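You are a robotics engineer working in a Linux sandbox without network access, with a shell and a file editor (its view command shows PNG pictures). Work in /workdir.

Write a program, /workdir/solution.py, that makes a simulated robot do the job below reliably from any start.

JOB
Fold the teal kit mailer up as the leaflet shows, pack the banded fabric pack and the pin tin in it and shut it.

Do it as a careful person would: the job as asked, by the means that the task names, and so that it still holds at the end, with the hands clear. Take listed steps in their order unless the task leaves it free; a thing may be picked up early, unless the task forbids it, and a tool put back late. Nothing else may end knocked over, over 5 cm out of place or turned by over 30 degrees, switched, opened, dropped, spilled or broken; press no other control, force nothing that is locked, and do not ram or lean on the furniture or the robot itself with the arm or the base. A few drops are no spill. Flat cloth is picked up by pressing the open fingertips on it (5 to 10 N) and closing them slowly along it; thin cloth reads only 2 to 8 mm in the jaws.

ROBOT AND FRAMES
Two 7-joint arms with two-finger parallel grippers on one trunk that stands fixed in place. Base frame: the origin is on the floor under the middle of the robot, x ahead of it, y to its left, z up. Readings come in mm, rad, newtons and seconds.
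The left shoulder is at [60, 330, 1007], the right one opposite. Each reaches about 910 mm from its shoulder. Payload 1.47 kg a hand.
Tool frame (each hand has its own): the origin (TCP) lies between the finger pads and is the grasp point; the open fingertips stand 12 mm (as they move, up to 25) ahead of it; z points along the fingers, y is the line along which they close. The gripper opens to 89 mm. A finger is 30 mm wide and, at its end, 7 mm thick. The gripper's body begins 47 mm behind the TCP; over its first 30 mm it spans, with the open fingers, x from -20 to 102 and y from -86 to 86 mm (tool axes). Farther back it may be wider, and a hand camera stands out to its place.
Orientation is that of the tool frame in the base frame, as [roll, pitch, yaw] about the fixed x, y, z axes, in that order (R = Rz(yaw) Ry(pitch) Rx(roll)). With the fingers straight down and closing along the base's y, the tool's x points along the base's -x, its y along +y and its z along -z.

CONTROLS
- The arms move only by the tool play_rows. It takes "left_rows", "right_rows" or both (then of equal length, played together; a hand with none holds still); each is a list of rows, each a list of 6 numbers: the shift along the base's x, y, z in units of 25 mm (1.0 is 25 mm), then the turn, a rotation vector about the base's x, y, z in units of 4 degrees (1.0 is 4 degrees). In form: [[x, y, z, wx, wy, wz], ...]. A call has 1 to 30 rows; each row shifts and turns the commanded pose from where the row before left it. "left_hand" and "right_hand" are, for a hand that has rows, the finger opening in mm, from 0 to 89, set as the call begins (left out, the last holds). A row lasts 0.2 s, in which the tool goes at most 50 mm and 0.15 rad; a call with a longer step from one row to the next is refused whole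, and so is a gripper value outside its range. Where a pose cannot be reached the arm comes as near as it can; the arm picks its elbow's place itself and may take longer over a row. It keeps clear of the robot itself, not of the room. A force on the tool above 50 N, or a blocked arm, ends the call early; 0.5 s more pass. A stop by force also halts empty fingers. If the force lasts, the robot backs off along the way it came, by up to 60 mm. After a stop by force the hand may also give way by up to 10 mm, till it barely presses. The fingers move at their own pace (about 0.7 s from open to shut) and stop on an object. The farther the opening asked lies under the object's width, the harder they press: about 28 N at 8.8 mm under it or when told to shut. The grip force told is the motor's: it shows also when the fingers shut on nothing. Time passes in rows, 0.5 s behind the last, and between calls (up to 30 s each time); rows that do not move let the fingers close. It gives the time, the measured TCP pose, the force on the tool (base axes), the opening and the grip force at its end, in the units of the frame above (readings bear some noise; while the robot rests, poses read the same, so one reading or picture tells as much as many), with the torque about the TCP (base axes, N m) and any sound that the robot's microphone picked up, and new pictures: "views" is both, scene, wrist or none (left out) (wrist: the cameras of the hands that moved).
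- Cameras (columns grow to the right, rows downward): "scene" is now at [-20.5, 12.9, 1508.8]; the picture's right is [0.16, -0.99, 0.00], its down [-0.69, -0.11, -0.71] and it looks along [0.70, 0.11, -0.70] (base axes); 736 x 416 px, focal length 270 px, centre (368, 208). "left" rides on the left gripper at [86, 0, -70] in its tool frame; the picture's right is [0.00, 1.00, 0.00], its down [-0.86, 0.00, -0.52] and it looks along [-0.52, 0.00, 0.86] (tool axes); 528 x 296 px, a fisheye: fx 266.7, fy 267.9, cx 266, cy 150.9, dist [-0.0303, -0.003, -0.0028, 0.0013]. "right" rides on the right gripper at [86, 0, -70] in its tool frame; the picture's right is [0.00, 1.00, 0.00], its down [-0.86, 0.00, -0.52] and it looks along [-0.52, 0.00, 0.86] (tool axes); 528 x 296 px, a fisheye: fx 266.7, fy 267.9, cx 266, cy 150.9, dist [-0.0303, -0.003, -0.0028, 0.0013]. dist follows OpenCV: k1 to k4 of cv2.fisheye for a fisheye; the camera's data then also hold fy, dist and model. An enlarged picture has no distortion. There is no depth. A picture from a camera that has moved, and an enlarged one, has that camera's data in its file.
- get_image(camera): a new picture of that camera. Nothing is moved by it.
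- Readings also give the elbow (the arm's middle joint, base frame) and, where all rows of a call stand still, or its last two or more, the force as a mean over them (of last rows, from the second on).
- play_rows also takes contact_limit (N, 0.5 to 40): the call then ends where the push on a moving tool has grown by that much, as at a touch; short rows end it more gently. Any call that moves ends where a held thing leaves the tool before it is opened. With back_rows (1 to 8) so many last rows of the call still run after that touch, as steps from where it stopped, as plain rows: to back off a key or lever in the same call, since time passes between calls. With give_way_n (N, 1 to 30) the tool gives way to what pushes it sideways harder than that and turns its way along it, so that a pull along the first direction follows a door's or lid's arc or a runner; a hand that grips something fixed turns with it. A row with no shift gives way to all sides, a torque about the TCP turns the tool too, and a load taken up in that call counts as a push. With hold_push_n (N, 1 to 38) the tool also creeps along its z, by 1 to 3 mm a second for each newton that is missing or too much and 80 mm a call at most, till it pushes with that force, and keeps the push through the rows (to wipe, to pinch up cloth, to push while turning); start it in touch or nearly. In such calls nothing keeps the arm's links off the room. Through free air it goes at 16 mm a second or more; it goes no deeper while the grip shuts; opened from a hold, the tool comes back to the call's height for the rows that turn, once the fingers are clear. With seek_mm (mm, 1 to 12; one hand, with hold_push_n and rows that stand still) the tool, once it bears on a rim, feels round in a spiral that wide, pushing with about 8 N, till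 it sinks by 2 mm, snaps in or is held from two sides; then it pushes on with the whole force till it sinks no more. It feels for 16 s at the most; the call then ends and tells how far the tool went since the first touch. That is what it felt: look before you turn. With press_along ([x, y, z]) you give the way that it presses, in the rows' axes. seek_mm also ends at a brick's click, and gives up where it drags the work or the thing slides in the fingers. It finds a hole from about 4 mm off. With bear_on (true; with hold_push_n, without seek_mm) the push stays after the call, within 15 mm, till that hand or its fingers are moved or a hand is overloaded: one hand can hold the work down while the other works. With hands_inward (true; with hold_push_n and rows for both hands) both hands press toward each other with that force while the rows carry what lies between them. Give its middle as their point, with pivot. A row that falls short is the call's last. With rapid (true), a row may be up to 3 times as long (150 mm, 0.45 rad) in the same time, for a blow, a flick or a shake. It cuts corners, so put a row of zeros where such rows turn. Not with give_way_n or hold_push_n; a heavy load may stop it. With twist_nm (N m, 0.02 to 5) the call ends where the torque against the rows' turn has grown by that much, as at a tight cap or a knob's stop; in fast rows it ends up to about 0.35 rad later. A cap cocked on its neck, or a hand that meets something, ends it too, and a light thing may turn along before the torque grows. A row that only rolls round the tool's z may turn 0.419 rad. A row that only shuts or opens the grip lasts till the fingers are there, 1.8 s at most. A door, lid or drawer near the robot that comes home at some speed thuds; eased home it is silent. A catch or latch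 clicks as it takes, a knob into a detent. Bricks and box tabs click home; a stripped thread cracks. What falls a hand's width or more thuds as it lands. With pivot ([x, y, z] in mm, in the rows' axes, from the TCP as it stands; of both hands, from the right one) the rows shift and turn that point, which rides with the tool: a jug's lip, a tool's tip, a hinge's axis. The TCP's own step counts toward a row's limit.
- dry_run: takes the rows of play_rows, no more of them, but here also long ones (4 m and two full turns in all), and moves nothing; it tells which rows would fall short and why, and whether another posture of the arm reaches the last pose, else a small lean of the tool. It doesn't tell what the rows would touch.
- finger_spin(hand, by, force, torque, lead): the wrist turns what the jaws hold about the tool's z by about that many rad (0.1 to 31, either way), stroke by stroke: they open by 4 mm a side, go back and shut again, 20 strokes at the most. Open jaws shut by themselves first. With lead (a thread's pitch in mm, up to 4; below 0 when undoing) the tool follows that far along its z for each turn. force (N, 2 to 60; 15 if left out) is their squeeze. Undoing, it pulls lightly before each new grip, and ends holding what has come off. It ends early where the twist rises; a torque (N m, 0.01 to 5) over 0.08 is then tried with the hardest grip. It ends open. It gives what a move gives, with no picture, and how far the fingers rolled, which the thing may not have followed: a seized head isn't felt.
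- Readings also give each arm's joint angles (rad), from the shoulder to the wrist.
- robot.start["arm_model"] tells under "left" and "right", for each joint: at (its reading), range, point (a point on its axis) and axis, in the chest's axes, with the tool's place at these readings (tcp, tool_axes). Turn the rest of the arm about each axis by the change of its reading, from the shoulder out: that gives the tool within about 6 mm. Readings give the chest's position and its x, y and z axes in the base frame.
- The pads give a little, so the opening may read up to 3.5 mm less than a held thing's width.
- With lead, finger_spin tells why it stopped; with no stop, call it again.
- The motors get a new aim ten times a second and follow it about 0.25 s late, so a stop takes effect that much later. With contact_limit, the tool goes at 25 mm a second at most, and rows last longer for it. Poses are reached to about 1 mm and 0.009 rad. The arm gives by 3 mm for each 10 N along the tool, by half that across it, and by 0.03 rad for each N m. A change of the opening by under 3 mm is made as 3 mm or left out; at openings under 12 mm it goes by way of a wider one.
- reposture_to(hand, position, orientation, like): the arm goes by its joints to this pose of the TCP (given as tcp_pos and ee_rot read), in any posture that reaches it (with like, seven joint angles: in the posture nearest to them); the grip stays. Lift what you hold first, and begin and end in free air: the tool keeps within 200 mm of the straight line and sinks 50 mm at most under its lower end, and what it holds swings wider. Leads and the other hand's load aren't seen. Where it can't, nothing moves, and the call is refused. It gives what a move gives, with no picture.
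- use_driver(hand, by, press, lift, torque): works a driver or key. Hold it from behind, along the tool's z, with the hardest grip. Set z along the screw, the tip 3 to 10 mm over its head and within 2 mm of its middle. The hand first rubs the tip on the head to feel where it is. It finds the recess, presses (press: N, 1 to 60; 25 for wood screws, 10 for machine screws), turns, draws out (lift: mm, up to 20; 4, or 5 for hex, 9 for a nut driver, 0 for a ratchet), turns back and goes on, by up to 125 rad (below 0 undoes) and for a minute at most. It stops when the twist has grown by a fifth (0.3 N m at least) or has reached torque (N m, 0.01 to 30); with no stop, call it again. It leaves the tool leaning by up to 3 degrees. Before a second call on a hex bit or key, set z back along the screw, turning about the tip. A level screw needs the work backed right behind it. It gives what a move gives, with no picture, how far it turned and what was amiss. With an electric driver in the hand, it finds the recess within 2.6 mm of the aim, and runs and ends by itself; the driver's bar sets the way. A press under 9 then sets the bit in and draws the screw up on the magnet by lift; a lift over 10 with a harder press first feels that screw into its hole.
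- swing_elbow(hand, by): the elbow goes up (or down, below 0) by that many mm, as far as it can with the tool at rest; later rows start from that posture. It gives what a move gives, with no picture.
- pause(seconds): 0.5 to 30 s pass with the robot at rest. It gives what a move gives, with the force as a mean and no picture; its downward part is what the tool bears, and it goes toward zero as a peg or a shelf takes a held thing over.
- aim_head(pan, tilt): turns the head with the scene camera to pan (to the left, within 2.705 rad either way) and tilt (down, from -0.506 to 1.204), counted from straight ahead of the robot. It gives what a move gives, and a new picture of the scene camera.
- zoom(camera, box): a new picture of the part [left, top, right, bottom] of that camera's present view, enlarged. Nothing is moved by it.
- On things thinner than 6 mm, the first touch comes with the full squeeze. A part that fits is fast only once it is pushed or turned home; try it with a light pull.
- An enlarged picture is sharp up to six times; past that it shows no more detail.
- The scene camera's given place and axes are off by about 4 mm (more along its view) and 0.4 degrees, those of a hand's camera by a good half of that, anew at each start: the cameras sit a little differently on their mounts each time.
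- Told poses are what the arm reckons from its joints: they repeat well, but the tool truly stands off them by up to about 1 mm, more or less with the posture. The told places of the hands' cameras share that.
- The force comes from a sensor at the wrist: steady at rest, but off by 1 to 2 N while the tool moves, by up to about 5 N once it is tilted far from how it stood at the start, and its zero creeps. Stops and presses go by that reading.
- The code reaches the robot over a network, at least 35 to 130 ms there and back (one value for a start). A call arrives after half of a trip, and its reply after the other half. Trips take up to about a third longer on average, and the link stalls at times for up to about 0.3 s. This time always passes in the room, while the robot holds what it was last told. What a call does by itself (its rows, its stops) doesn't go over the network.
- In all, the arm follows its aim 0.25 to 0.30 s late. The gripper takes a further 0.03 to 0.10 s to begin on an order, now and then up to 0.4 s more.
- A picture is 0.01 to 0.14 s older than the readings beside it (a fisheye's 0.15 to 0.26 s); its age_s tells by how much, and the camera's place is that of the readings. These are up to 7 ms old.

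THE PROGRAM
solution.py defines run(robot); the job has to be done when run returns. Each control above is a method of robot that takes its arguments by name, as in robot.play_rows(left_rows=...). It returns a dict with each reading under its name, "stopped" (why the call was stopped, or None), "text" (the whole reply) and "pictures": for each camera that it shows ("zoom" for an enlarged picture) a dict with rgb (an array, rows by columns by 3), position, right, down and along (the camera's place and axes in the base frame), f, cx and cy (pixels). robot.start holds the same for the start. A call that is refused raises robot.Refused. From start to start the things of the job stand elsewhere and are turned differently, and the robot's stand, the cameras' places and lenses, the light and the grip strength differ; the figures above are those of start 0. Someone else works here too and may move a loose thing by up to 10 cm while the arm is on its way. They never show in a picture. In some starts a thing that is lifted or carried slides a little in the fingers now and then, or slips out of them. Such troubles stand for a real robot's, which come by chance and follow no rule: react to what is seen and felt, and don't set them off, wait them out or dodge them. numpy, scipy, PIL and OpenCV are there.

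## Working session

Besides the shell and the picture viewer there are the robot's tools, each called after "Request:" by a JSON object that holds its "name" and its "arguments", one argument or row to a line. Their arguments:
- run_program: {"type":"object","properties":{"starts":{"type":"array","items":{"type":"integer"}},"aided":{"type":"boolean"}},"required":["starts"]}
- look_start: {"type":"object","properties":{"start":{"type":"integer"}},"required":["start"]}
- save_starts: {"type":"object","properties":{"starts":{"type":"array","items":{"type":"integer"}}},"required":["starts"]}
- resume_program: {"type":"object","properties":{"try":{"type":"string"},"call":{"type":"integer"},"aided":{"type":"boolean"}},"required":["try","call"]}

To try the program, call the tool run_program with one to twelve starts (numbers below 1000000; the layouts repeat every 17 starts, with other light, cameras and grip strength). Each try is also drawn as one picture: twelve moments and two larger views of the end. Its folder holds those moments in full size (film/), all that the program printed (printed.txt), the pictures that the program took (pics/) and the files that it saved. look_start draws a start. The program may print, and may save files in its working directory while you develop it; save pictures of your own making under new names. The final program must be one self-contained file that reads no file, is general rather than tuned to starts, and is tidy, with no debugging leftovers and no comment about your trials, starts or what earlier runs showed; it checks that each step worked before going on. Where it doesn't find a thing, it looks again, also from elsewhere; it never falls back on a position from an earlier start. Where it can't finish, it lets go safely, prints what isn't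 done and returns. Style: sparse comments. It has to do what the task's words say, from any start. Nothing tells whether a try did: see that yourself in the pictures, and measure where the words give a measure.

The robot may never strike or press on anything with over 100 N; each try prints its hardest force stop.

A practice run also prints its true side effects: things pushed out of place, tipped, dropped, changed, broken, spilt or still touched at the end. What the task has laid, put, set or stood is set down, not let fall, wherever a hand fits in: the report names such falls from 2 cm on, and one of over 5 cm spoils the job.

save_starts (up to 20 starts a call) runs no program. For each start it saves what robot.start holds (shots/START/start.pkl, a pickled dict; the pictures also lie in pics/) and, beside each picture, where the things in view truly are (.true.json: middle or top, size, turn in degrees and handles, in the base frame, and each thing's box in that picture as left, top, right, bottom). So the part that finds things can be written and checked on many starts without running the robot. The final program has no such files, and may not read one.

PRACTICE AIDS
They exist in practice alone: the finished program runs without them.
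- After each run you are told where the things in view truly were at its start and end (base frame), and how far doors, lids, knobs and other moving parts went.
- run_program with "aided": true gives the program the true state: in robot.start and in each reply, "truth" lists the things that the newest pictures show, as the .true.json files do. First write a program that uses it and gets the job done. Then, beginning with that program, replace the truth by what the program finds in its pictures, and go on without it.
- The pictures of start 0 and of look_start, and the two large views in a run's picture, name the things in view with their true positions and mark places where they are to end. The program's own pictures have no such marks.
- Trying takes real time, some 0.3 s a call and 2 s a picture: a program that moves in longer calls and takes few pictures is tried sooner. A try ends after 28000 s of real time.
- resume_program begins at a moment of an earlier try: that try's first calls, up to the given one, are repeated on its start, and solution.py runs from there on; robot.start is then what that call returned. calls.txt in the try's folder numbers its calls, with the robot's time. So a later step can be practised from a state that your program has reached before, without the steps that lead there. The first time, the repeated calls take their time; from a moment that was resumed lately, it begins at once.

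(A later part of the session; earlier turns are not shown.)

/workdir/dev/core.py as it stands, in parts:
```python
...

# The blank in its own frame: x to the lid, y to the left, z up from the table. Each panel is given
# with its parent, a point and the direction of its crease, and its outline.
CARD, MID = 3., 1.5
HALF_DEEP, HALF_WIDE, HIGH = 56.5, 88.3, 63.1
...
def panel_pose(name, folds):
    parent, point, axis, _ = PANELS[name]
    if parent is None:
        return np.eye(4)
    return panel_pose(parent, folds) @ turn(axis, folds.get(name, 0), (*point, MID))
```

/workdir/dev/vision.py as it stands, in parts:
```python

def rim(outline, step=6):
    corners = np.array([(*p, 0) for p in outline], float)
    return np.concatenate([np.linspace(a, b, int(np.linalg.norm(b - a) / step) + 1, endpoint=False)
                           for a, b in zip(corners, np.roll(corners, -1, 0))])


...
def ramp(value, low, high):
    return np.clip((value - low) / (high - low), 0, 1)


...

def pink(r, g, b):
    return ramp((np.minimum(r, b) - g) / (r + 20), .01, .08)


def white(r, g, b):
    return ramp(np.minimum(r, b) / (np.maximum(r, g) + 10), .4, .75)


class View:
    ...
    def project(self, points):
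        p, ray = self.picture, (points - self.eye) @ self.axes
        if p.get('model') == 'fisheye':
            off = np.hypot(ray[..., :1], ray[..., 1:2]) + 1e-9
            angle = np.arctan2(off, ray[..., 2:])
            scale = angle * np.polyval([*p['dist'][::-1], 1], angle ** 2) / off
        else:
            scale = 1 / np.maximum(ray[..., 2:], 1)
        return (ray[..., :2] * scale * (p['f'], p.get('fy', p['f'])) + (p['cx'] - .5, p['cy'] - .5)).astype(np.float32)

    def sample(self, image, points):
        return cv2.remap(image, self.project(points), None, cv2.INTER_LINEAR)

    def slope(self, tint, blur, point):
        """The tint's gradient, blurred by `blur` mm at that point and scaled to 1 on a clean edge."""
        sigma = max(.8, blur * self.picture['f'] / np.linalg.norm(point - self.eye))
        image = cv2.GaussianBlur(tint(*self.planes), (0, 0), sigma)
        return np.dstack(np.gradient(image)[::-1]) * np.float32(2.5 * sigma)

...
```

View /tmp/m.png

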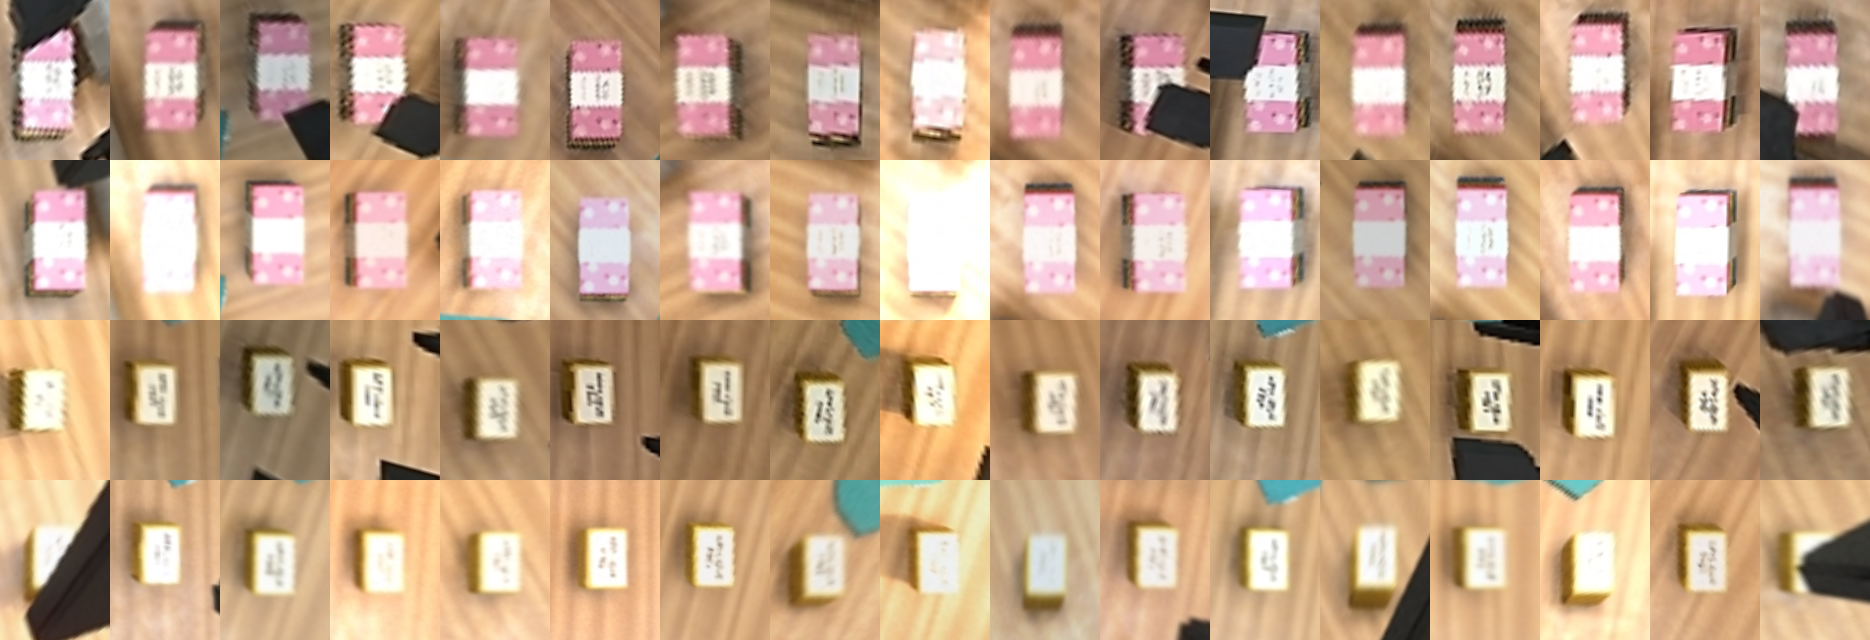

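```bash
cd /workdir
for r in 020 021 022; do echo == $r; sed -n '/^def run/,$p' runs/${r}_start4/solution.py; tail -12 runs/${r}_start4/printed.txt | cut -c1-200; done; sed -n '/^def run/,$p' runs/031_start4/solution.py;  sed -n '/^def run/,$p' runs/034_start4/solution.py; sed -n '/^def run/,$p' runs/026_start4/solution.py
```

```text
== 020
def run(robot):
    g=begin(robot); VERB[0]=2
    park(g); box=see(g)
    hold_down(g,L,box@tool(vec(22,40,CARD),vec(0,-.5,-1),X,(0,0,27)))
    path=[box@shift(z=150)@front_push(-30,85),box@front_push(-30,85)]+[box@front_push(a) for a in range(-30,126,5)]
    g.repose(R,path)
    g.go(R,path[:2],grip=0); g.go(R,path[2:],step=10); peek(g,name='a')
    n=box[:3,:3]@vec(1,0,-1)
    for f,hold in ((6,0),(6,30),(6,60),(6,120),(12,0)):
        g.press(R,f,along=unit(n),rest=12,bear_on=True); peek(g,name='b')
        if hold: g.wait(hold); peek(g)
        VERB[0]=0
        g.go(R,[box@front_push(a) for a in range(125,49,-15)],rest=3); print('rest after',f,hold); peek(g,name='c')
        g.go(R,[box@front_push(a) for a in range(65,126,15)]); VERB[0]=1
    g.go(R,[box@front_push(a) for a in range(125,49,-15)])
              orientation=Rotation.from_matrix(goal[:3, :3]).as_euler('xyz').tolist())
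              ^^^^^^^^^^^^^^^^^^^^^^^^^^^^^^^^^^^^^^^^^^^^^^^^^^^^^^^^^^^^^^^^^^^^^^^^
  File "solution.py", line 260, in call
    r = _call(s, name, **a); s.n = getattr(s, 'n', 0) + 1
  File "solution.py", line 153, in call
    reply = getattr(self.robot, name)(**args)
           ~~~~~~~~~~~~^^
Refused: it found no way there; nothing moved
== 021
def run(robot):
    g=begin(robot); VERB[0]=2
    box=true_box()
    for d in ((.55,.65,-1),(.55,1,-1),(.45,.3,-1),(.8,1.3,-1),(.4,.65,-1),(1,.3,-1)):
        def fp(angle,r=50): return box@tool(apply(panel_pose('front', {'front': angle}), (-HALF_DEEP - r, -45, 0)), vec(*d), X, (15, 0, 24.6))
        dry(g,R,[shift(z=150)@fp(-30,85),fp(-30,85),fp(-30),fp(30),fp(90),fp(130)],str(d))
(0.55, 0.65, -1) every row is in reach
(0.55, 1, -1) every row is in reach
(0.45, 0.3, -1) every row is in reach
(0.8, 1.3, -1) right hand would fall short: row 2 (row 2: the arm would meet the robot's body; short by 15.0 mm and 0.0 rad; another posture of the arm reaches the last pose)
(0.4, 0.65, -1) every row is in reach
(1, 0.3, -1) right hand would fall short: row 2 (row 2: joint 7 at its end (1 is at the shoulder); short by 86.0 mm and 0.0 rad; another posture of the arm reaches the last pose)
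== 022
def run(robot):
    g=begin(robot); VERB[0]=2
    box=see(g)
    path=[box@shift(z=150)@front_push(-30,85),box@front_push(-30,85)]+[box@front_push(a) for a in range(-30,126,5)]
    g.go(R,path[:2],grip=0); g.go(R,path[2:],step=10); peek(g,name='a')
    n=box[:3,:3]@vec(1,0,-1)
    for f,hold in ((6,0),(6,30),(6,60),(6,120),(12,0)):
        g.press(R,f,along=unit(n),rest=12,bear_on=True); peek(g,name='b')
        if hold: g.wait(hold); peek(g)
        VERB[0]=0
        g.go(R,[box@front_push(a) for a in range(125,49,-15)],rest=3); print('rest after',f,hold); peek(g,name='c')
        g.go(R,[box@front_push(a) for a in range(65,126,15)]); VERB[0]=1
    g.go(R,[box@front_push(a) for a in range(125,49,-15)])
rest after 6 60
    c box [446.0, 1.0, 741.0] -89.0 tilt 0 fro=81
#26 t208 r p[394.6 -51.4 790.6] F[-1.5  0.5  2.9] w0.0 
    b box [446.0, 1.0, 741.0] -89.0 tilt 0 fro=131
     box [447.0, 1.0, 741.0] -88.0 tilt 0 fro=137 lfear=-5 rfear=-5
rest after 6 120
    c box [447.0, 1.0, 741.0] -88.0 tilt 0 fro=82
#36 t338 r p[400.  -50.8 784.1] F[-5.8  0.1  6.8] w0.0 
    b box [447.0, 1.0, 741.0] -88.0 tilt 0 fro=140 lfear=-11 rfear=-11
rest after 12 0
    c box [447.0, 1.0, 741.0] -88.0 tilt 0 fro=82
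#41 t345 r p[329.9 -50.7 789.6] F[ 0.3 -0.2  0.5] w0.0 
def run(robot):
    g=begin(robot); home=shift(472,0,TOP)
    crease_back2(g,see(g))
    print('CALL',g.n)
    for h in (R,L):
        box=see(g)
        take_front(g,OTHER[h],box); g.go(OTHER[h],home@front_grip(OTHER[h]),step=10)
        fold_ears(g,h,home)
        leave(g,h)
        print('CALL',g.n)
        if h==R: leave(g,OTHER[h],40)
    right_back(g,home)
    print('CALL',g.n)
def run(robot):
    g=begin(robot); home=shift(472,0,TOP)
    peek(g)
    seat(g,L,home)
    leave(g,L); leave(g,R,40)
    print('CALL',g.n)
    box=see(g); take_front(g,L,box,87)
    roll_side(g,R,home)
    leave(g,R); leave(g,L,40)
    print('CALL',g.n)
    peek(g,name='tray')
def run(robot):
    g=begin(robot)
    g.move({h:shift(z=100)@g.aim[h] for h in SIDE})
    box=see(g); home=shift(396+76,0,TOP)
    fold_back(g,box,home)
    print('CALL',g.n)
    for h in (L,R):
        box=see(g)
        take_front(g,OTHER[h],box); g.go(OTHER[h],home@front_grip(OTHER[h]),step=10)
        fold_ears(g,h,home)
        leave(g,h)
        print('CALL',g.n)
        if h==L: leave(g,OTHER[h],40)
    peek(g,name='ears')
```

```bash
cd /workdir/dev; mkdir -p old; cp core.py steps.py dbg.py old/; cat > a_motion.py <<'EOF'
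"""Folds the teal kit mailer, packs the fabric pack and the pin tin in it and shuts it.

Lengths are in mm and angles in degrees. Poses are 4x4 matrices.
"""
import cv2
import numpy as np
from scipy.optimize import least_squares
from scipy.spatial.transform import Rotation

L, R = 'left', 'right'
SIDE, OTHER = {L: 1, R: -1}, {L: R, R: L}
X, Y, Z = np.eye(3)
inv = np.linalg.inv
TOP = 740.


class Trouble(Exception):
    pass


def check(good, complaint):
    if not good:
        raise Trouble(complaint)


def vec(*a):
    return np.array(a, float)


def unit(a):
    return a / np.linalg.norm(a)


def sin(deg):
    return np.sin(np.radians(deg))


def cos(deg):
    return np.cos(np.radians(deg))


def span(a, b, step):
    return np.linspace(a, b, max(1, int(np.ceil(abs(b - a) / step))) + 1)[1:]


def shift(x=0., y=0., z=0.):
    T = np.eye(4)
    T[:3, 3] = x, y, z
    return T


def turn(axis, deg, about=(0, 0, 0)):
    T = np.eye(4)
    T[:3, :3] = cv2.Rodrigues(unit(axis) * np.radians(deg))[0]
    T[:3, 3] = about - T[:3, :3] @ about
    return T


def apply(T, points):
    return np.asarray(points, float) @ T[:3, :3].T + T[:3, 3]


def yaw(T):
    return np.degrees(np.arctan2(T[1, 0], T[0, 0]))


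def gap(a, b):
    return np.linalg.norm((a - b)[:3, 3])


# The hands

FINGERTIP = np.array([(x, y, 24.6) for x in (-15, 15) for y in (-4.5, 4.5)]
                     + [(x, y, 17) for x in (-11, 11) for y in (-13, 13)])


def tip(opening):
    return float(np.interp(opening, [0, 20, 40, 60, 75, 89], [24.6, 25, 24.1, 21, 17.2, 12]))


def tool(point, along, camera, at=(0, 0, 0)):
    """Pose with the fingers along `along`, the camera to the side `camera` and the tool point `at` on `point`."""
    z = unit(along)
    x = unit(camera - z * np.dot(camera, z))
    T = np.eye(4)
    T[:3, :3] = np.column_stack([x, np.cross(z, x), z])
    T[:3, 3] = point - T[:3, :3] @ at
    return T


def against(point, normal, along, camera):
    """Pose of the shut fingers, their tip over `point` and just touching the face with this outward normal."""
    T = tool(point, along, camera, tip(0) * Z)
    return shift(*-normal * ((apply(T, FINGERTIP) - point) @ normal).min()) @ T


def sided(T, hand):
    """A pose written for the left hand, mirrored when it is for the right one."""
    mirror = np.diag([1., SIDE[hand], 1, 1])
    return mirror @ T @ mirror


def backed(pose, mm):
    return pose @ shift(z=-mm)


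def rows_between(a, b, step):
    way, twist = (b - a)[:3, 3], Rotation.from_matrix(b[:3, :3] @ a[:3, :3].T).as_rotvec()
    count = max(1, int(np.ceil(max(np.linalg.norm(way) / step, np.linalg.norm(twist) / .13) - 1e-6)))
    return [(np.r_[way / 25, np.degrees(twist) / 4] / count).tolist()] * count


class Rig:
    def __init__(self, robot):
        self.robot, self.now, self.clicks = robot, dict(robot.start), 0
        self.aim = {hand: self.pose(hand) for hand in SIDE}

    def call(self, name, **args):
        try:
            reply = getattr(self.robot, name)(**args)
        except self.robot.Refused as why:
            raise Trouble(f'{name} was refused: {why}') from None
        self.now.update(reply)
        self.clicks += sum(line.count('click') for line in reply['text'].splitlines() if 'heard' in line)
        return reply

    def pose(self, hand):
        T = shift(*self.now[hand + '_tcp_pos'])
        T[:3, :3] = Rotation.from_euler('xyz', self.now[hand + '_ee_rot']).as_matrix()
        return T

    def force(self, hand):
        return np.array(self.now[hand + '_wrist_force'])

    def width(self, hand):
        return self.now[hand + '_gripper_width']

    def move(self, paths, step=40, grip=None, rest=0, may_stop=False, **options):
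        """Plays {hand: poses}; tells whether the robot stopped early, which is trouble unless `may_stop`."""
        grip = grip or {}
        rows = {hand: [] for hand in {**paths, **grip}}
        for hand, path in paths.items():
            for goal in np.reshape(path, (-1, 4, 4)):
                rows[hand] += rows_between(self.aim[hand], goal, step)
                self.aim[hand] = goal
        count = max(1, max(map(len, rows.values())) + rest)
        for i in range(0, count, 30):
            args = {hand + '_rows': (r + [[0.] * 6] * count)[i:min(count, i + 30)] for hand, r in rows.items()}
            args.update({hand + '_hand': float(w) for hand, w in grip.items() if i == 0})
            reply = self.call('play_rows', **args, **options)
            short = 'out of reach' in reply['text']
            if reply['stopped'] or short:
                self.aim.update({hand: self.pose(hand) for hand in rows})
                check(not short, 'a pose is out of reach')
                check(may_stop, reply['stopped'])
                return True
        return False

    def go(self, hand, path, grip=None, **options):
        return self.move({hand: path}, grip=None if grip is None else {hand: grip}, **options)

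    def grip(self, hand, opening):
        self.move({}, grip={hand: opening}, rest=3)
        return self.width(hand)

    def press(self, hand, newtons, along=-Z, rest=6, **options):
        self.go(hand, self.aim[hand], hold_push_n=newtons, press_along=along.tolist(), rest=rest, **options)
        self.aim[hand] = self.pose(hand)

    def ease(self, ways):
        """Takes pressing hands off by {hand: shift}; only in free air does the aim equal the pose again."""
        self.move({hand: shift(*way) @ self.aim[hand] for hand, way in ways.items()}, step=12, may_stop=True)
        self.aim.update({hand: self.pose(hand) for hand in ways})

    def park(self, hand, roll=0):
        """Goes by the joints to the hand's own side, with the camera turned outward by `roll`."""
        s = SIDE[hand]
        goal = sided(tool(vec(400, 360, TOP + 240), -Z, vec(cos(roll), sin(roll), 0)), hand)
        self.call('reposture_to', hand=hand, position=goal[:3, 3].tolist(),
                  orientation=Rotation.from_matrix(goal[:3, :3]).as_euler('xyz').tolist(),
                  like=[.3 * s, -.4, -.4 * s, 2.4, -.2 * s, 1.1, float(s * np.radians(roll))])
        self.aim[hand] = goal if gap(goal, self.pose(hand)) < 3 else self.pose(hand)

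    def leave(self, hand, opening=None, back=60, roll=0):
        if opening:
            self.grip(hand, opening)
        away = backed(self.aim[hand], back)
        self.go(hand, [away, shift(0, SIDE[hand] * 60, max(0, TOP + 170 - away[2, 3])) @ away], may_stop=True)
        self.park(hand, roll)

    def wait(self, seconds):
        self.call('pause', seconds=seconds)
EOF
python3 - <<'EOF'
c=open('core.py').read()
b=c[c.index("# The blank in its own frame"):].rstrip()+"\n"
open('b_blank.py','w').write("\n\n"+b)
v=open('vision.py').read()
v=v[:v.index("\n\ndef yaw")]
v=v.replace("def rim(outline","# Seeing\n\ndef rim(outline")
v=v.replace('''def pink(r, g, b):
    return ramp((np.minimum(r, b) - g) / (r + 20), .01, .08)


def white(r, g, b):
    return ramp(np.minimum(r, b) / (np.maximum(r, g) + 10), .4, .75)
''','''def dark(r, g, b):
    light = np.maximum(r, g)
    return -light / np.median(light)


def pale(r, g, b):
    low = np.minimum(r, b)
    grey = low / (np.maximum(r, g) + 10)
    return ramp(grey / np.median(grey), 1.05, 1.3) * ramp(low / np.median(low), .8, 1.25)


def label(r, g, b):
    yellow = (np.minimum(r, g) - b) / (g + 20)
    return (pale(r, g, b) - ramp(yellow - np.median(yellow), .08, .25)) / 2
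''')
v=v.replace("return (ray[..., :2] * scale * (p['f'], p.get('fy', p['f'])) + (p['cx'] - .5, p['cy'] - .5)).astype(np.float32)","return ray[..., :2] * scale * (p['f'], p.get('fy', p['f'])) + (p['cx'] - .5, p['cy'] - .5)")
v=v.replace("cv2.remap(image, self.project(points), None","cv2.remap(image, self.project(points).astype(np.float32), None")
v=v.replace("cv2.GaussianBlur(tint(*self.planes), (0, 0), sigma)","cv2.GaussianBlur(tint(*self.planes).astype(np.float32), (0, 0), sigma)")
v+='''
    def table_edge(self):
        xs, ys = np.arange(280., 560), np.arange(-450., 450, 3)
        shade = np.log(self.sample(self.planes[0], np.stack(np.broadcast_arrays(xs[:, None], ys, TOP), -1)) + 5)
        rise = np.median(shade[6:] - shade[:-6], axis=1)
        last = np.flatnonzero(rise > .4 * rise.max())[-1]
        return xs[last - 5 + np.argmax(rise[last - 5:last + 1])] + 3
'''
open('c_vision.py','w').write(v)
EOF
cat > d_poses.py <<'EOF'


# Hand poses in the box's frame

def front_push(angle, out=50):
    point = apply(panel_pose('front', {'front': angle}), (-HALF_DEEP - out, -45, 0))
    return tool(point, vec(.55, .65, -1), X, (15, 0, tip(0)))


def front_grip(hand, wall):
    grip = tool(vec(-HALF_DEEP - 45, 45, MID), vec(cos(22), -sin(22), 0), Y)
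    return sided(panel_pose('front', {'front': wall}) @ grip, hand)


def wing_hold(back):
    slant = np.interp(back, [0, 38, 70], [-10, 12, 20])
    return panel_pose('lid', {'back': back}) @ tool(vec(190, 112, MID), vec(-sin(slant), -cos(slant), 0), -X)


def back_push(angle):
    wall = panel_pose('back', {'back': angle})
    off, lean, out = (np.interp(angle, [76, 135], k) for k in ([15, 50], [63, 55], [46, 38]))
    along = wall[:3, :3] @ vec(-cos(off) * cos(lean), -cos(off) * sin(lean), sin(off))
    return against(apply(wall, (HALF_DEEP + out, 66, 0)), -wall[:3, 2], along, X)


def ear_push(hand, end, angle):
    if end == 'back':
        wall, u = np.interp(angle, [-35, 20, 90, 155], [72, 88, 88, 76]), HALF_DEEP + np.interp(angle, [-30, 40], [28, 18])
        along = vec(np.interp(angle, [-30, 0, 60, 155], [-.1, .1, .2, .35]), np.interp(angle, [60, 120], [-1.3, -.8]), -1)
    else:
        wall, u, along = 86, -HALF_DEEP - 22, vec(0, -.6, -1)
    ear = panel_pose(f'left {end} ear', {end: wall, f'left {end} ear': angle})
    point = apply(ear, (u, 85 + np.interp(angle, [0, 50, 100, 155], [36, 31, 36, 40]), 0))
    return sided(against(point, -ear[:3, 2], along, -X), hand)


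def roll_push(hand, fold, opening=0):
    """Pose whose inward finger bears on the inner wall when the side's three creases add up to `fold`."""
    rolled = max(0, fold - 90) / 2
    wall = panel_pose('left inner', {'left outer': min(fold, 90), 'left top': rolled, 'left inner': rolled})
    out = np.interp(fold, [180, 245, 250, 270], [40, 55, 56, 50])
    point = apply(wall, (np.interp(fold, [30, 100], [-32, 0]), 158.2 + out, 0))
    lean = np.interp(fold, [20, 90, 180, 225], [50, 25, 18, 0])
    twist = np.interp(fold, [25, 90, 180, 215], [80, 20, 10, 0])
    T = (shift(*point) @ turn(Y, np.interp(fold, [18, 50], [-25, 0])) @ turn(X, -lean)
         @ tool(0 * Z, -Z, vec(-cos(twist), -sin(twist), 0), (0, -opening / 2, tip(opening))))
    finger = apply(T, np.minimum(FINGERTIP, (99, 0, 99)) + (0, -opening / 2, tip(opening) - tip(0)))
    return sided(shift(*-wall[:3, 2] * ((finger - point) @ wall[:3, 2]).max()) @ T, hand)


def tuck_grip(hand, fold=0):
    grip = tool(vec(TUCK_CREASE + 5, 20, MID), vec(-cos(15), -sin(15), 0), Y, (15, 0, tip(0)))
    return sided(panel_pose('tuck', {'back': 89, 'tuck': fold}) @ grip, hand)


def wing_push(hand, angle):
    wing = panel_pose('left wing', {'back': 89, 'left wing': angle})
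    point = apply(wing, (184, 77.3 + np.interp(angle, [0, 50, 100, 160], [34, 30, 32, 38]), 0))
    along = vec(np.interp(angle, [-15, 60, 160], [-.25, 0, .3]), -1, -.45)
    return sided(against(point, -wing[:3, 2], along, X), hand)


def lid_push(lid, back, lean, opening=54):
    """Open jaws astride the lid's edge, the far finger on the lid, `back` mm from the tuck flap's crease."""
    point = apply(panel_pose('lid', {'back': 89, 'lid': lid}), (TUCK_CREASE - back, 0, 0))
    return tool(point, vec(-sin(lean), 0, -cos(lean)), Y, (0, opening / 2, tip(opening)))


def flap_push(lid, tuck, opening=54):
    """The same, with the near finger bending the tuck flap."""
    u, _, z = apply(panel_pose('tuck', {'tuck': tuck}), (TUCK_CREASE + 35, 0, 0))
    slope = np.degrees(np.arcsin(z / opening))
    return lid_push(lid, TUCK_CREASE - u + opening * cos(slope), 91 - lid - slope, opening)


def item_grip(width, along=vec(sin(9), 0, -cos(9))):
    T = tool(0 * Z, along, -X, tip(width) * Z)
    corners = [(x, y * (width / 2 + 4), tip(width)) for x in (-15, 15) for y in (-1, 1)]
    return shift(z=3.5 - apply(T, corners)[:, 2].min()) @ T
EOF
sed -i 's/^HALF_DEEP, HALF_WIDE, HIGH = .*/HALF_DEEP, HIGH, TUCK_CREASE = 56.5, 63.1, 229.1/' b_blank.py; tail -32 b_blank.py | head -12
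```

```text
# with its parent, a point and the direction of its crease, and its outline.
CARD, MID = 3., 1.5
HALF_DEEP, HIGH, TUCK_CREASE = 56.5, 63.1, 229.1


def both(half):
    return half + [(u, -v) for u, v in half[::-1]]


PANELS = {
    'base': (None, None, None, both([(-56.5, 88.3), (56.5, 88.3)])),
    'front': ('base', (-56.5, 0), Y, both([(-109.5, 0), (-112.4, 7.1), (-119.5, 10), (-119.5, 85), (-56.5, 85)])),
```

```bash
cd /workdir; ls -la dev; wc -l dev/*.py
```

```text
total 104
drwxr-xr-x 3 agent agent  4096 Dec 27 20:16 .
drwxr-xr-x 7 agent agent  4096 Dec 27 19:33 ..
-rw-r--r-- 1 agent agent  6553 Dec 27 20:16 a_motion.py
-rw-r--r-- 1 agent agent  1779 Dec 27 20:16 b_blank.py
-rw-r--r-- 1 agent agent  5122 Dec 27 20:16 c_vision.py
-rw-r--r-- 1 agent agent  5794 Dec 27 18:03 clear.py
-rw-r--r-- 1 agent agent  6672 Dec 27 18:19 core.py
-rw-r--r-- 1 agent agent  3907 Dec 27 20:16 d_poses.py
-rw-r--r-- 1 agent agent  3565 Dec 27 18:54 dbg.py
-rw-r--r-- 1 agent agent  7461 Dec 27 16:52 lib.py
-rwxr-xr-x 1 agent agent    82 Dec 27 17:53 mk.sh
-rw-r--r-- 1 agent agent   511 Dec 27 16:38 mont.py
drwxr-xr-x 2 agent agent  4096 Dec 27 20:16 old
-rw-r--r-- 1 agent agent  1048 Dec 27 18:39 ov.py
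-rw-r--r-- 1 agent agent 15848 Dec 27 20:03 steps.py
-rw-r--r-- 1 agent agent  1066 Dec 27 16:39 vis.py
-rw-r--r-- 1 agent agent  4535 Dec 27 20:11 vision.py
  192 dev/a_motion.py
   35 dev/b_blank.py
  113 dev/c_vision.py
  112 dev/clear.py
  189 dev/core.py
   80 dev/d_poses.py
   61 dev/dbg.py
  136 dev/lib.py
   11 dev/mont.py
   20 dev/ov.py
  378 dev/steps.py
   18 dev/vis.py
  100 dev/vision.py
 1445 total
```

```bash
cd /workdir/dev; cat a_motion.py b_blank.py
```

```text
"""Folds the teal kit mailer, packs the fabric pack and the pin tin in it and shuts it.

Lengths are in mm and angles in degrees. Poses are 4x4 matrices.
"""
import cv2
import numpy as np
from scipy.optimize import least_squares
from scipy.spatial.transform import Rotation

L, R = 'left', 'right'
SIDE, OTHER = {L: 1, R: -1}, {L: R, R: L}
X, Y, Z = np.eye(3)
inv = np.linalg.inv
TOP = 740.


class Trouble(Exception):
    pass


def check(good, complaint):
    if not good:
        raise Trouble(complaint)


def vec(*a):
    return np.array(a, float)


def unit(a):
    return a / np.linalg.norm(a)


def sin(deg):
    return np.sin(np.radians(deg))


def cos(deg):
    return np.cos(np.radians(deg))


def span(a, b, step):
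    return np.linspace(a, b, max(1, int(np.ceil(abs(b - a) / step))) + 1)[1:]


def shift(x=0., y=0., z=0.):
    T = np.eye(4)
    T[:3, 3] = x, y, z
    return T


def turn(axis, deg, about=(0, 0, 0)):
    T = np.eye(4)
    T[:3, :3] = cv2.Rodrigues(unit(axis) * np.radians(deg))[0]
    T[:3, 3] = about - T[:3, :3] @ about
    return T


def apply(T, points):
    return np.asarray(points, float) @ T[:3, :3].T + T[:3, 3]


def yaw(T):
    return np.degrees(np.arctan2(T[1, 0], T[0, 0]))


def gap(a, b):
    return np.linalg.norm((a - b)[:3, 3])


# The hands

FINGERTIP = np.array([(x, y, 24.6) for x in (-15, 15) for y in (-4.5, 4.5)]
                     + [(x, y, 17) for x in (-11, 11) for y in (-13, 13)])


def tip(opening):
    return float(np.interp(opening, [0, 20, 40, 60, 75, 89], [24.6, 25, 24.1, 21, 17.2, 12]))


def tool(point, along, camera, at=(0, 0, 0)):
    """Pose with the fingers along `along`, the camera to the side `camera` and the tool point `at` on `point`."""
    z = unit(along)
    x = unit(camera - z * np.dot(camera, z))
    T = np.eye(4)
    T[:3, :3] = np.column_stack([x, np.cross(z, x), z])
    T[:3, 3] = point - T[:3, :3] @ at
    return T


def against(point, normal, along, camera):
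    """Pose of the shut fingers, their tip over `point` and just touching the face with this outward normal."""
    T = tool(point, along, camera, tip(0) * Z)
    return shift(*-normal * ((apply(T, FINGERTIP) - point) @ normal).min()) @ T


def sided(T, hand):
    """A pose written for the left hand, mirrored when it is for the right one."""
    mirror = np.diag([1., SIDE[hand], 1, 1])
    return mirror @ T @ mirror


def backed(pose, mm):
    return pose @ shift(z=-mm)


def rows_between(a, b, step):
    way, twist = (b - a)[:3, 3], Rotation.from_matrix(b[:3, :3] @ a[:3, :3].T).as_rotvec()
    count = max(1, int(np.ceil(max(np.linalg.norm(way) / step, np.linalg.norm(twist) / .13) - 1e-6)))
    return [(np.r_[way / 25, np.degrees(twist) / 4] / count).tolist()] * count


class Rig:
    def __init__(self, robot):
        self.robot, self.now, self.clicks = robot, dict(robot.start), 0
        self.aim = {hand: self.pose(hand) for hand in SIDE}

    def call(self, name, **args):
        try:
            reply = getattr(self.robot, name)(**args)
        except self.robot.Refused as why:
            raise Trouble(f'{name} was refused: {why}') from None
        self.now.update(reply)
        self.clicks += sum(line.count('click') for line in reply['text'].splitlines() if 'heard' in line)
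        return reply

    def pose(self, hand):
        T = shift(*self.now[hand + '_tcp_pos'])
        T[:3, :3] = Rotation.from_euler('xyz', self.now[hand + '_ee_rot']).as_matrix()
        return T

    def force(self, hand):
        return np.array(self.now[hand + '_wrist_force'])

    def width(self, hand):
        return self.now[hand + '_gripper_width']

    def move(self, paths, step=40, grip=None, rest=0, may_stop=False, **options):
        """Plays {hand: poses}; tells whether the robot stopped early, which is trouble unless `may_stop`."""
        grip = grip or {}
        rows = {hand: [] for hand in {**paths, **grip}}
        for hand, path in paths.items():
            for goal in np.reshape(path, (-1, 4, 4)):
                rows[hand] += rows_between(self.aim[hand], goal, step)
                self.aim[hand] = goal
        count = max(1, max(map(len, rows.values())) + rest)
        for i in range(0, count, 30):
            args = {hand + '_rows': (r + [[0.] * 6] * count)[i:min(count, i + 30)] for hand, r in rows.items()}
            args.update({hand + '_hand': float(w) for hand, w in grip.items() if i == 0})
            reply = self.call('play_rows', **args, **options)
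            short = 'out of reach' in reply['text']
            if reply['stopped'] or short:
                self.aim.update({hand: self.pose(hand) for hand in rows})
                check(not short, 'a pose is out of reach')
                check(may_stop, reply['stopped'])
                return True
        return False

    def go(self, hand, path, grip=None, **options):
        return self.move({hand: path}, grip=None if grip is None else {hand: grip}, **options)

    def grip(self, hand, opening):
        self.move({}, grip={hand: opening}, rest=3)
        return self.width(hand)

    def press(self, hand, newtons, along=-Z, rest=6, **options):
        self.go(hand, self.aim[hand], hold_push_n=newtons, press_along=along.tolist(), rest=rest, **options)
        self.aim[hand] = self.pose(hand)

    def ease(self, ways):
        """Takes pressing hands off by {hand: shift}; only in free air does the aim equal the pose again."""
        self.move({hand: shift(*way) @ self.aim[hand] for hand, way in ways.items()}, step=12, may_stop=True)
        self.aim.update({hand: self.pose(hand) for hand in ways})

    def park(self, hand, roll=0):
        """Goes by the joints to the hand's own side, with the camera turned outward by `roll`."""
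        s = SIDE[hand]
        goal = sided(tool(vec(400, 360, TOP + 240), -Z, vec(cos(roll), sin(roll), 0)), hand)
        self.call('reposture_to', hand=hand, position=goal[:3, 3].tolist(),
                  orientation=Rotation.from_matrix(goal[:3, :3]).as_euler('xyz').tolist(),
                  like=[.3 * s, -.4, -.4 * s, 2.4, -.2 * s, 1.1, float(s * np.radians(roll))])
        self.aim[hand] = goal if gap(goal, self.pose(hand)) < 3 else self.pose(hand)

    def leave(self, hand, opening=None, back=60, roll=0):
        if opening:
            self.grip(hand, opening)
        away = backed(self.aim[hand], back)
        self.go(hand, [away, shift(0, SIDE[hand] * 60, max(0, TOP + 170 - away[2, 3])) @ away], may_stop=True)
        self.park(hand, roll)

    def wait(self, seconds):
        self.call('pause', seconds=seconds)


# The blank in its own frame: x to the lid, y to the left, z up from the table. Each panel is given
# with its parent, a point and the direction of its crease, and its outline.
CARD, MID = 3., 1.5
HALF_DEEP, HIGH, TUCK_CREASE = 56.5, 63.1, 229.1


def both(half):
    return half + [(u, -v) for u, v in half[::-1]]


PANELS = {
    'base': (None, None, None, both([(-56.5, 88.3), (56.5, 88.3)])),
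    'front': ('base', (-56.5, 0), Y, both([(-109.5, 0), (-112.4, 7.1), (-119.5, 10), (-119.5, 85), (-56.5, 85)])),
    'back': ('base', (56.5, 0), -Y, both([(56.5, 85), (119.6, 85)])),
    'lid': ('back', (119.6, 0), -Y, both([(119.6, 77.3), (229.1, 77.3)])),
    'tuck': ('lid', (229.1, 0), -Y, both([(229.1, 72), (266, 72), (276, 69.3), (283.3, 62), (286, 52)])),
}
for _hand, _s in SIDE.items():
    for _name, _parent, _v, _outline in (
            ('front ear', 'front', 85, [(-59, 85), (-117, 85), (-116, 112), (-102, 137), (-59, 137)]),
            ('back ear', 'back', 85, [(59, 85), (117, 85), (116, 112), (102, 137), (59, 137)]),
            ('outer', 'base', 88.3, [(-57.7, 88.3), (57.7, 88.3), (57.7, 151.4), (-57.7, 151.4)]),
            ('top', _hand + ' outer', 151.4, [(-57.7, 151.4), (57.7, 151.4), (57.7, 158.2), (-57.7, 158.2)]),
            ('inner', _hand + ' top', 158.2, [(-53.7, 158.2), (53.7, 158.2), (51, 220.2), (-51, 220.2)]),
            ('wing', 'lid', 77.3, [(120.5, 77.3), (135, 102), (150, 116), (170, 130), (206, 130), (223, 77.3)])):
        PANELS[f'{_hand} {_name}'] = (_parent, (0, _s * _v), _s * X, [(u, _s * v) for u, v in _outline])


def panel_pose(name, folds):
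    parent, point, axis, _ = PANELS[name]
    if parent is None:
        return np.eye(4)
    return panel_pose(parent, folds) @ turn(axis, folds.get(name, 0), (*point, MID))
```

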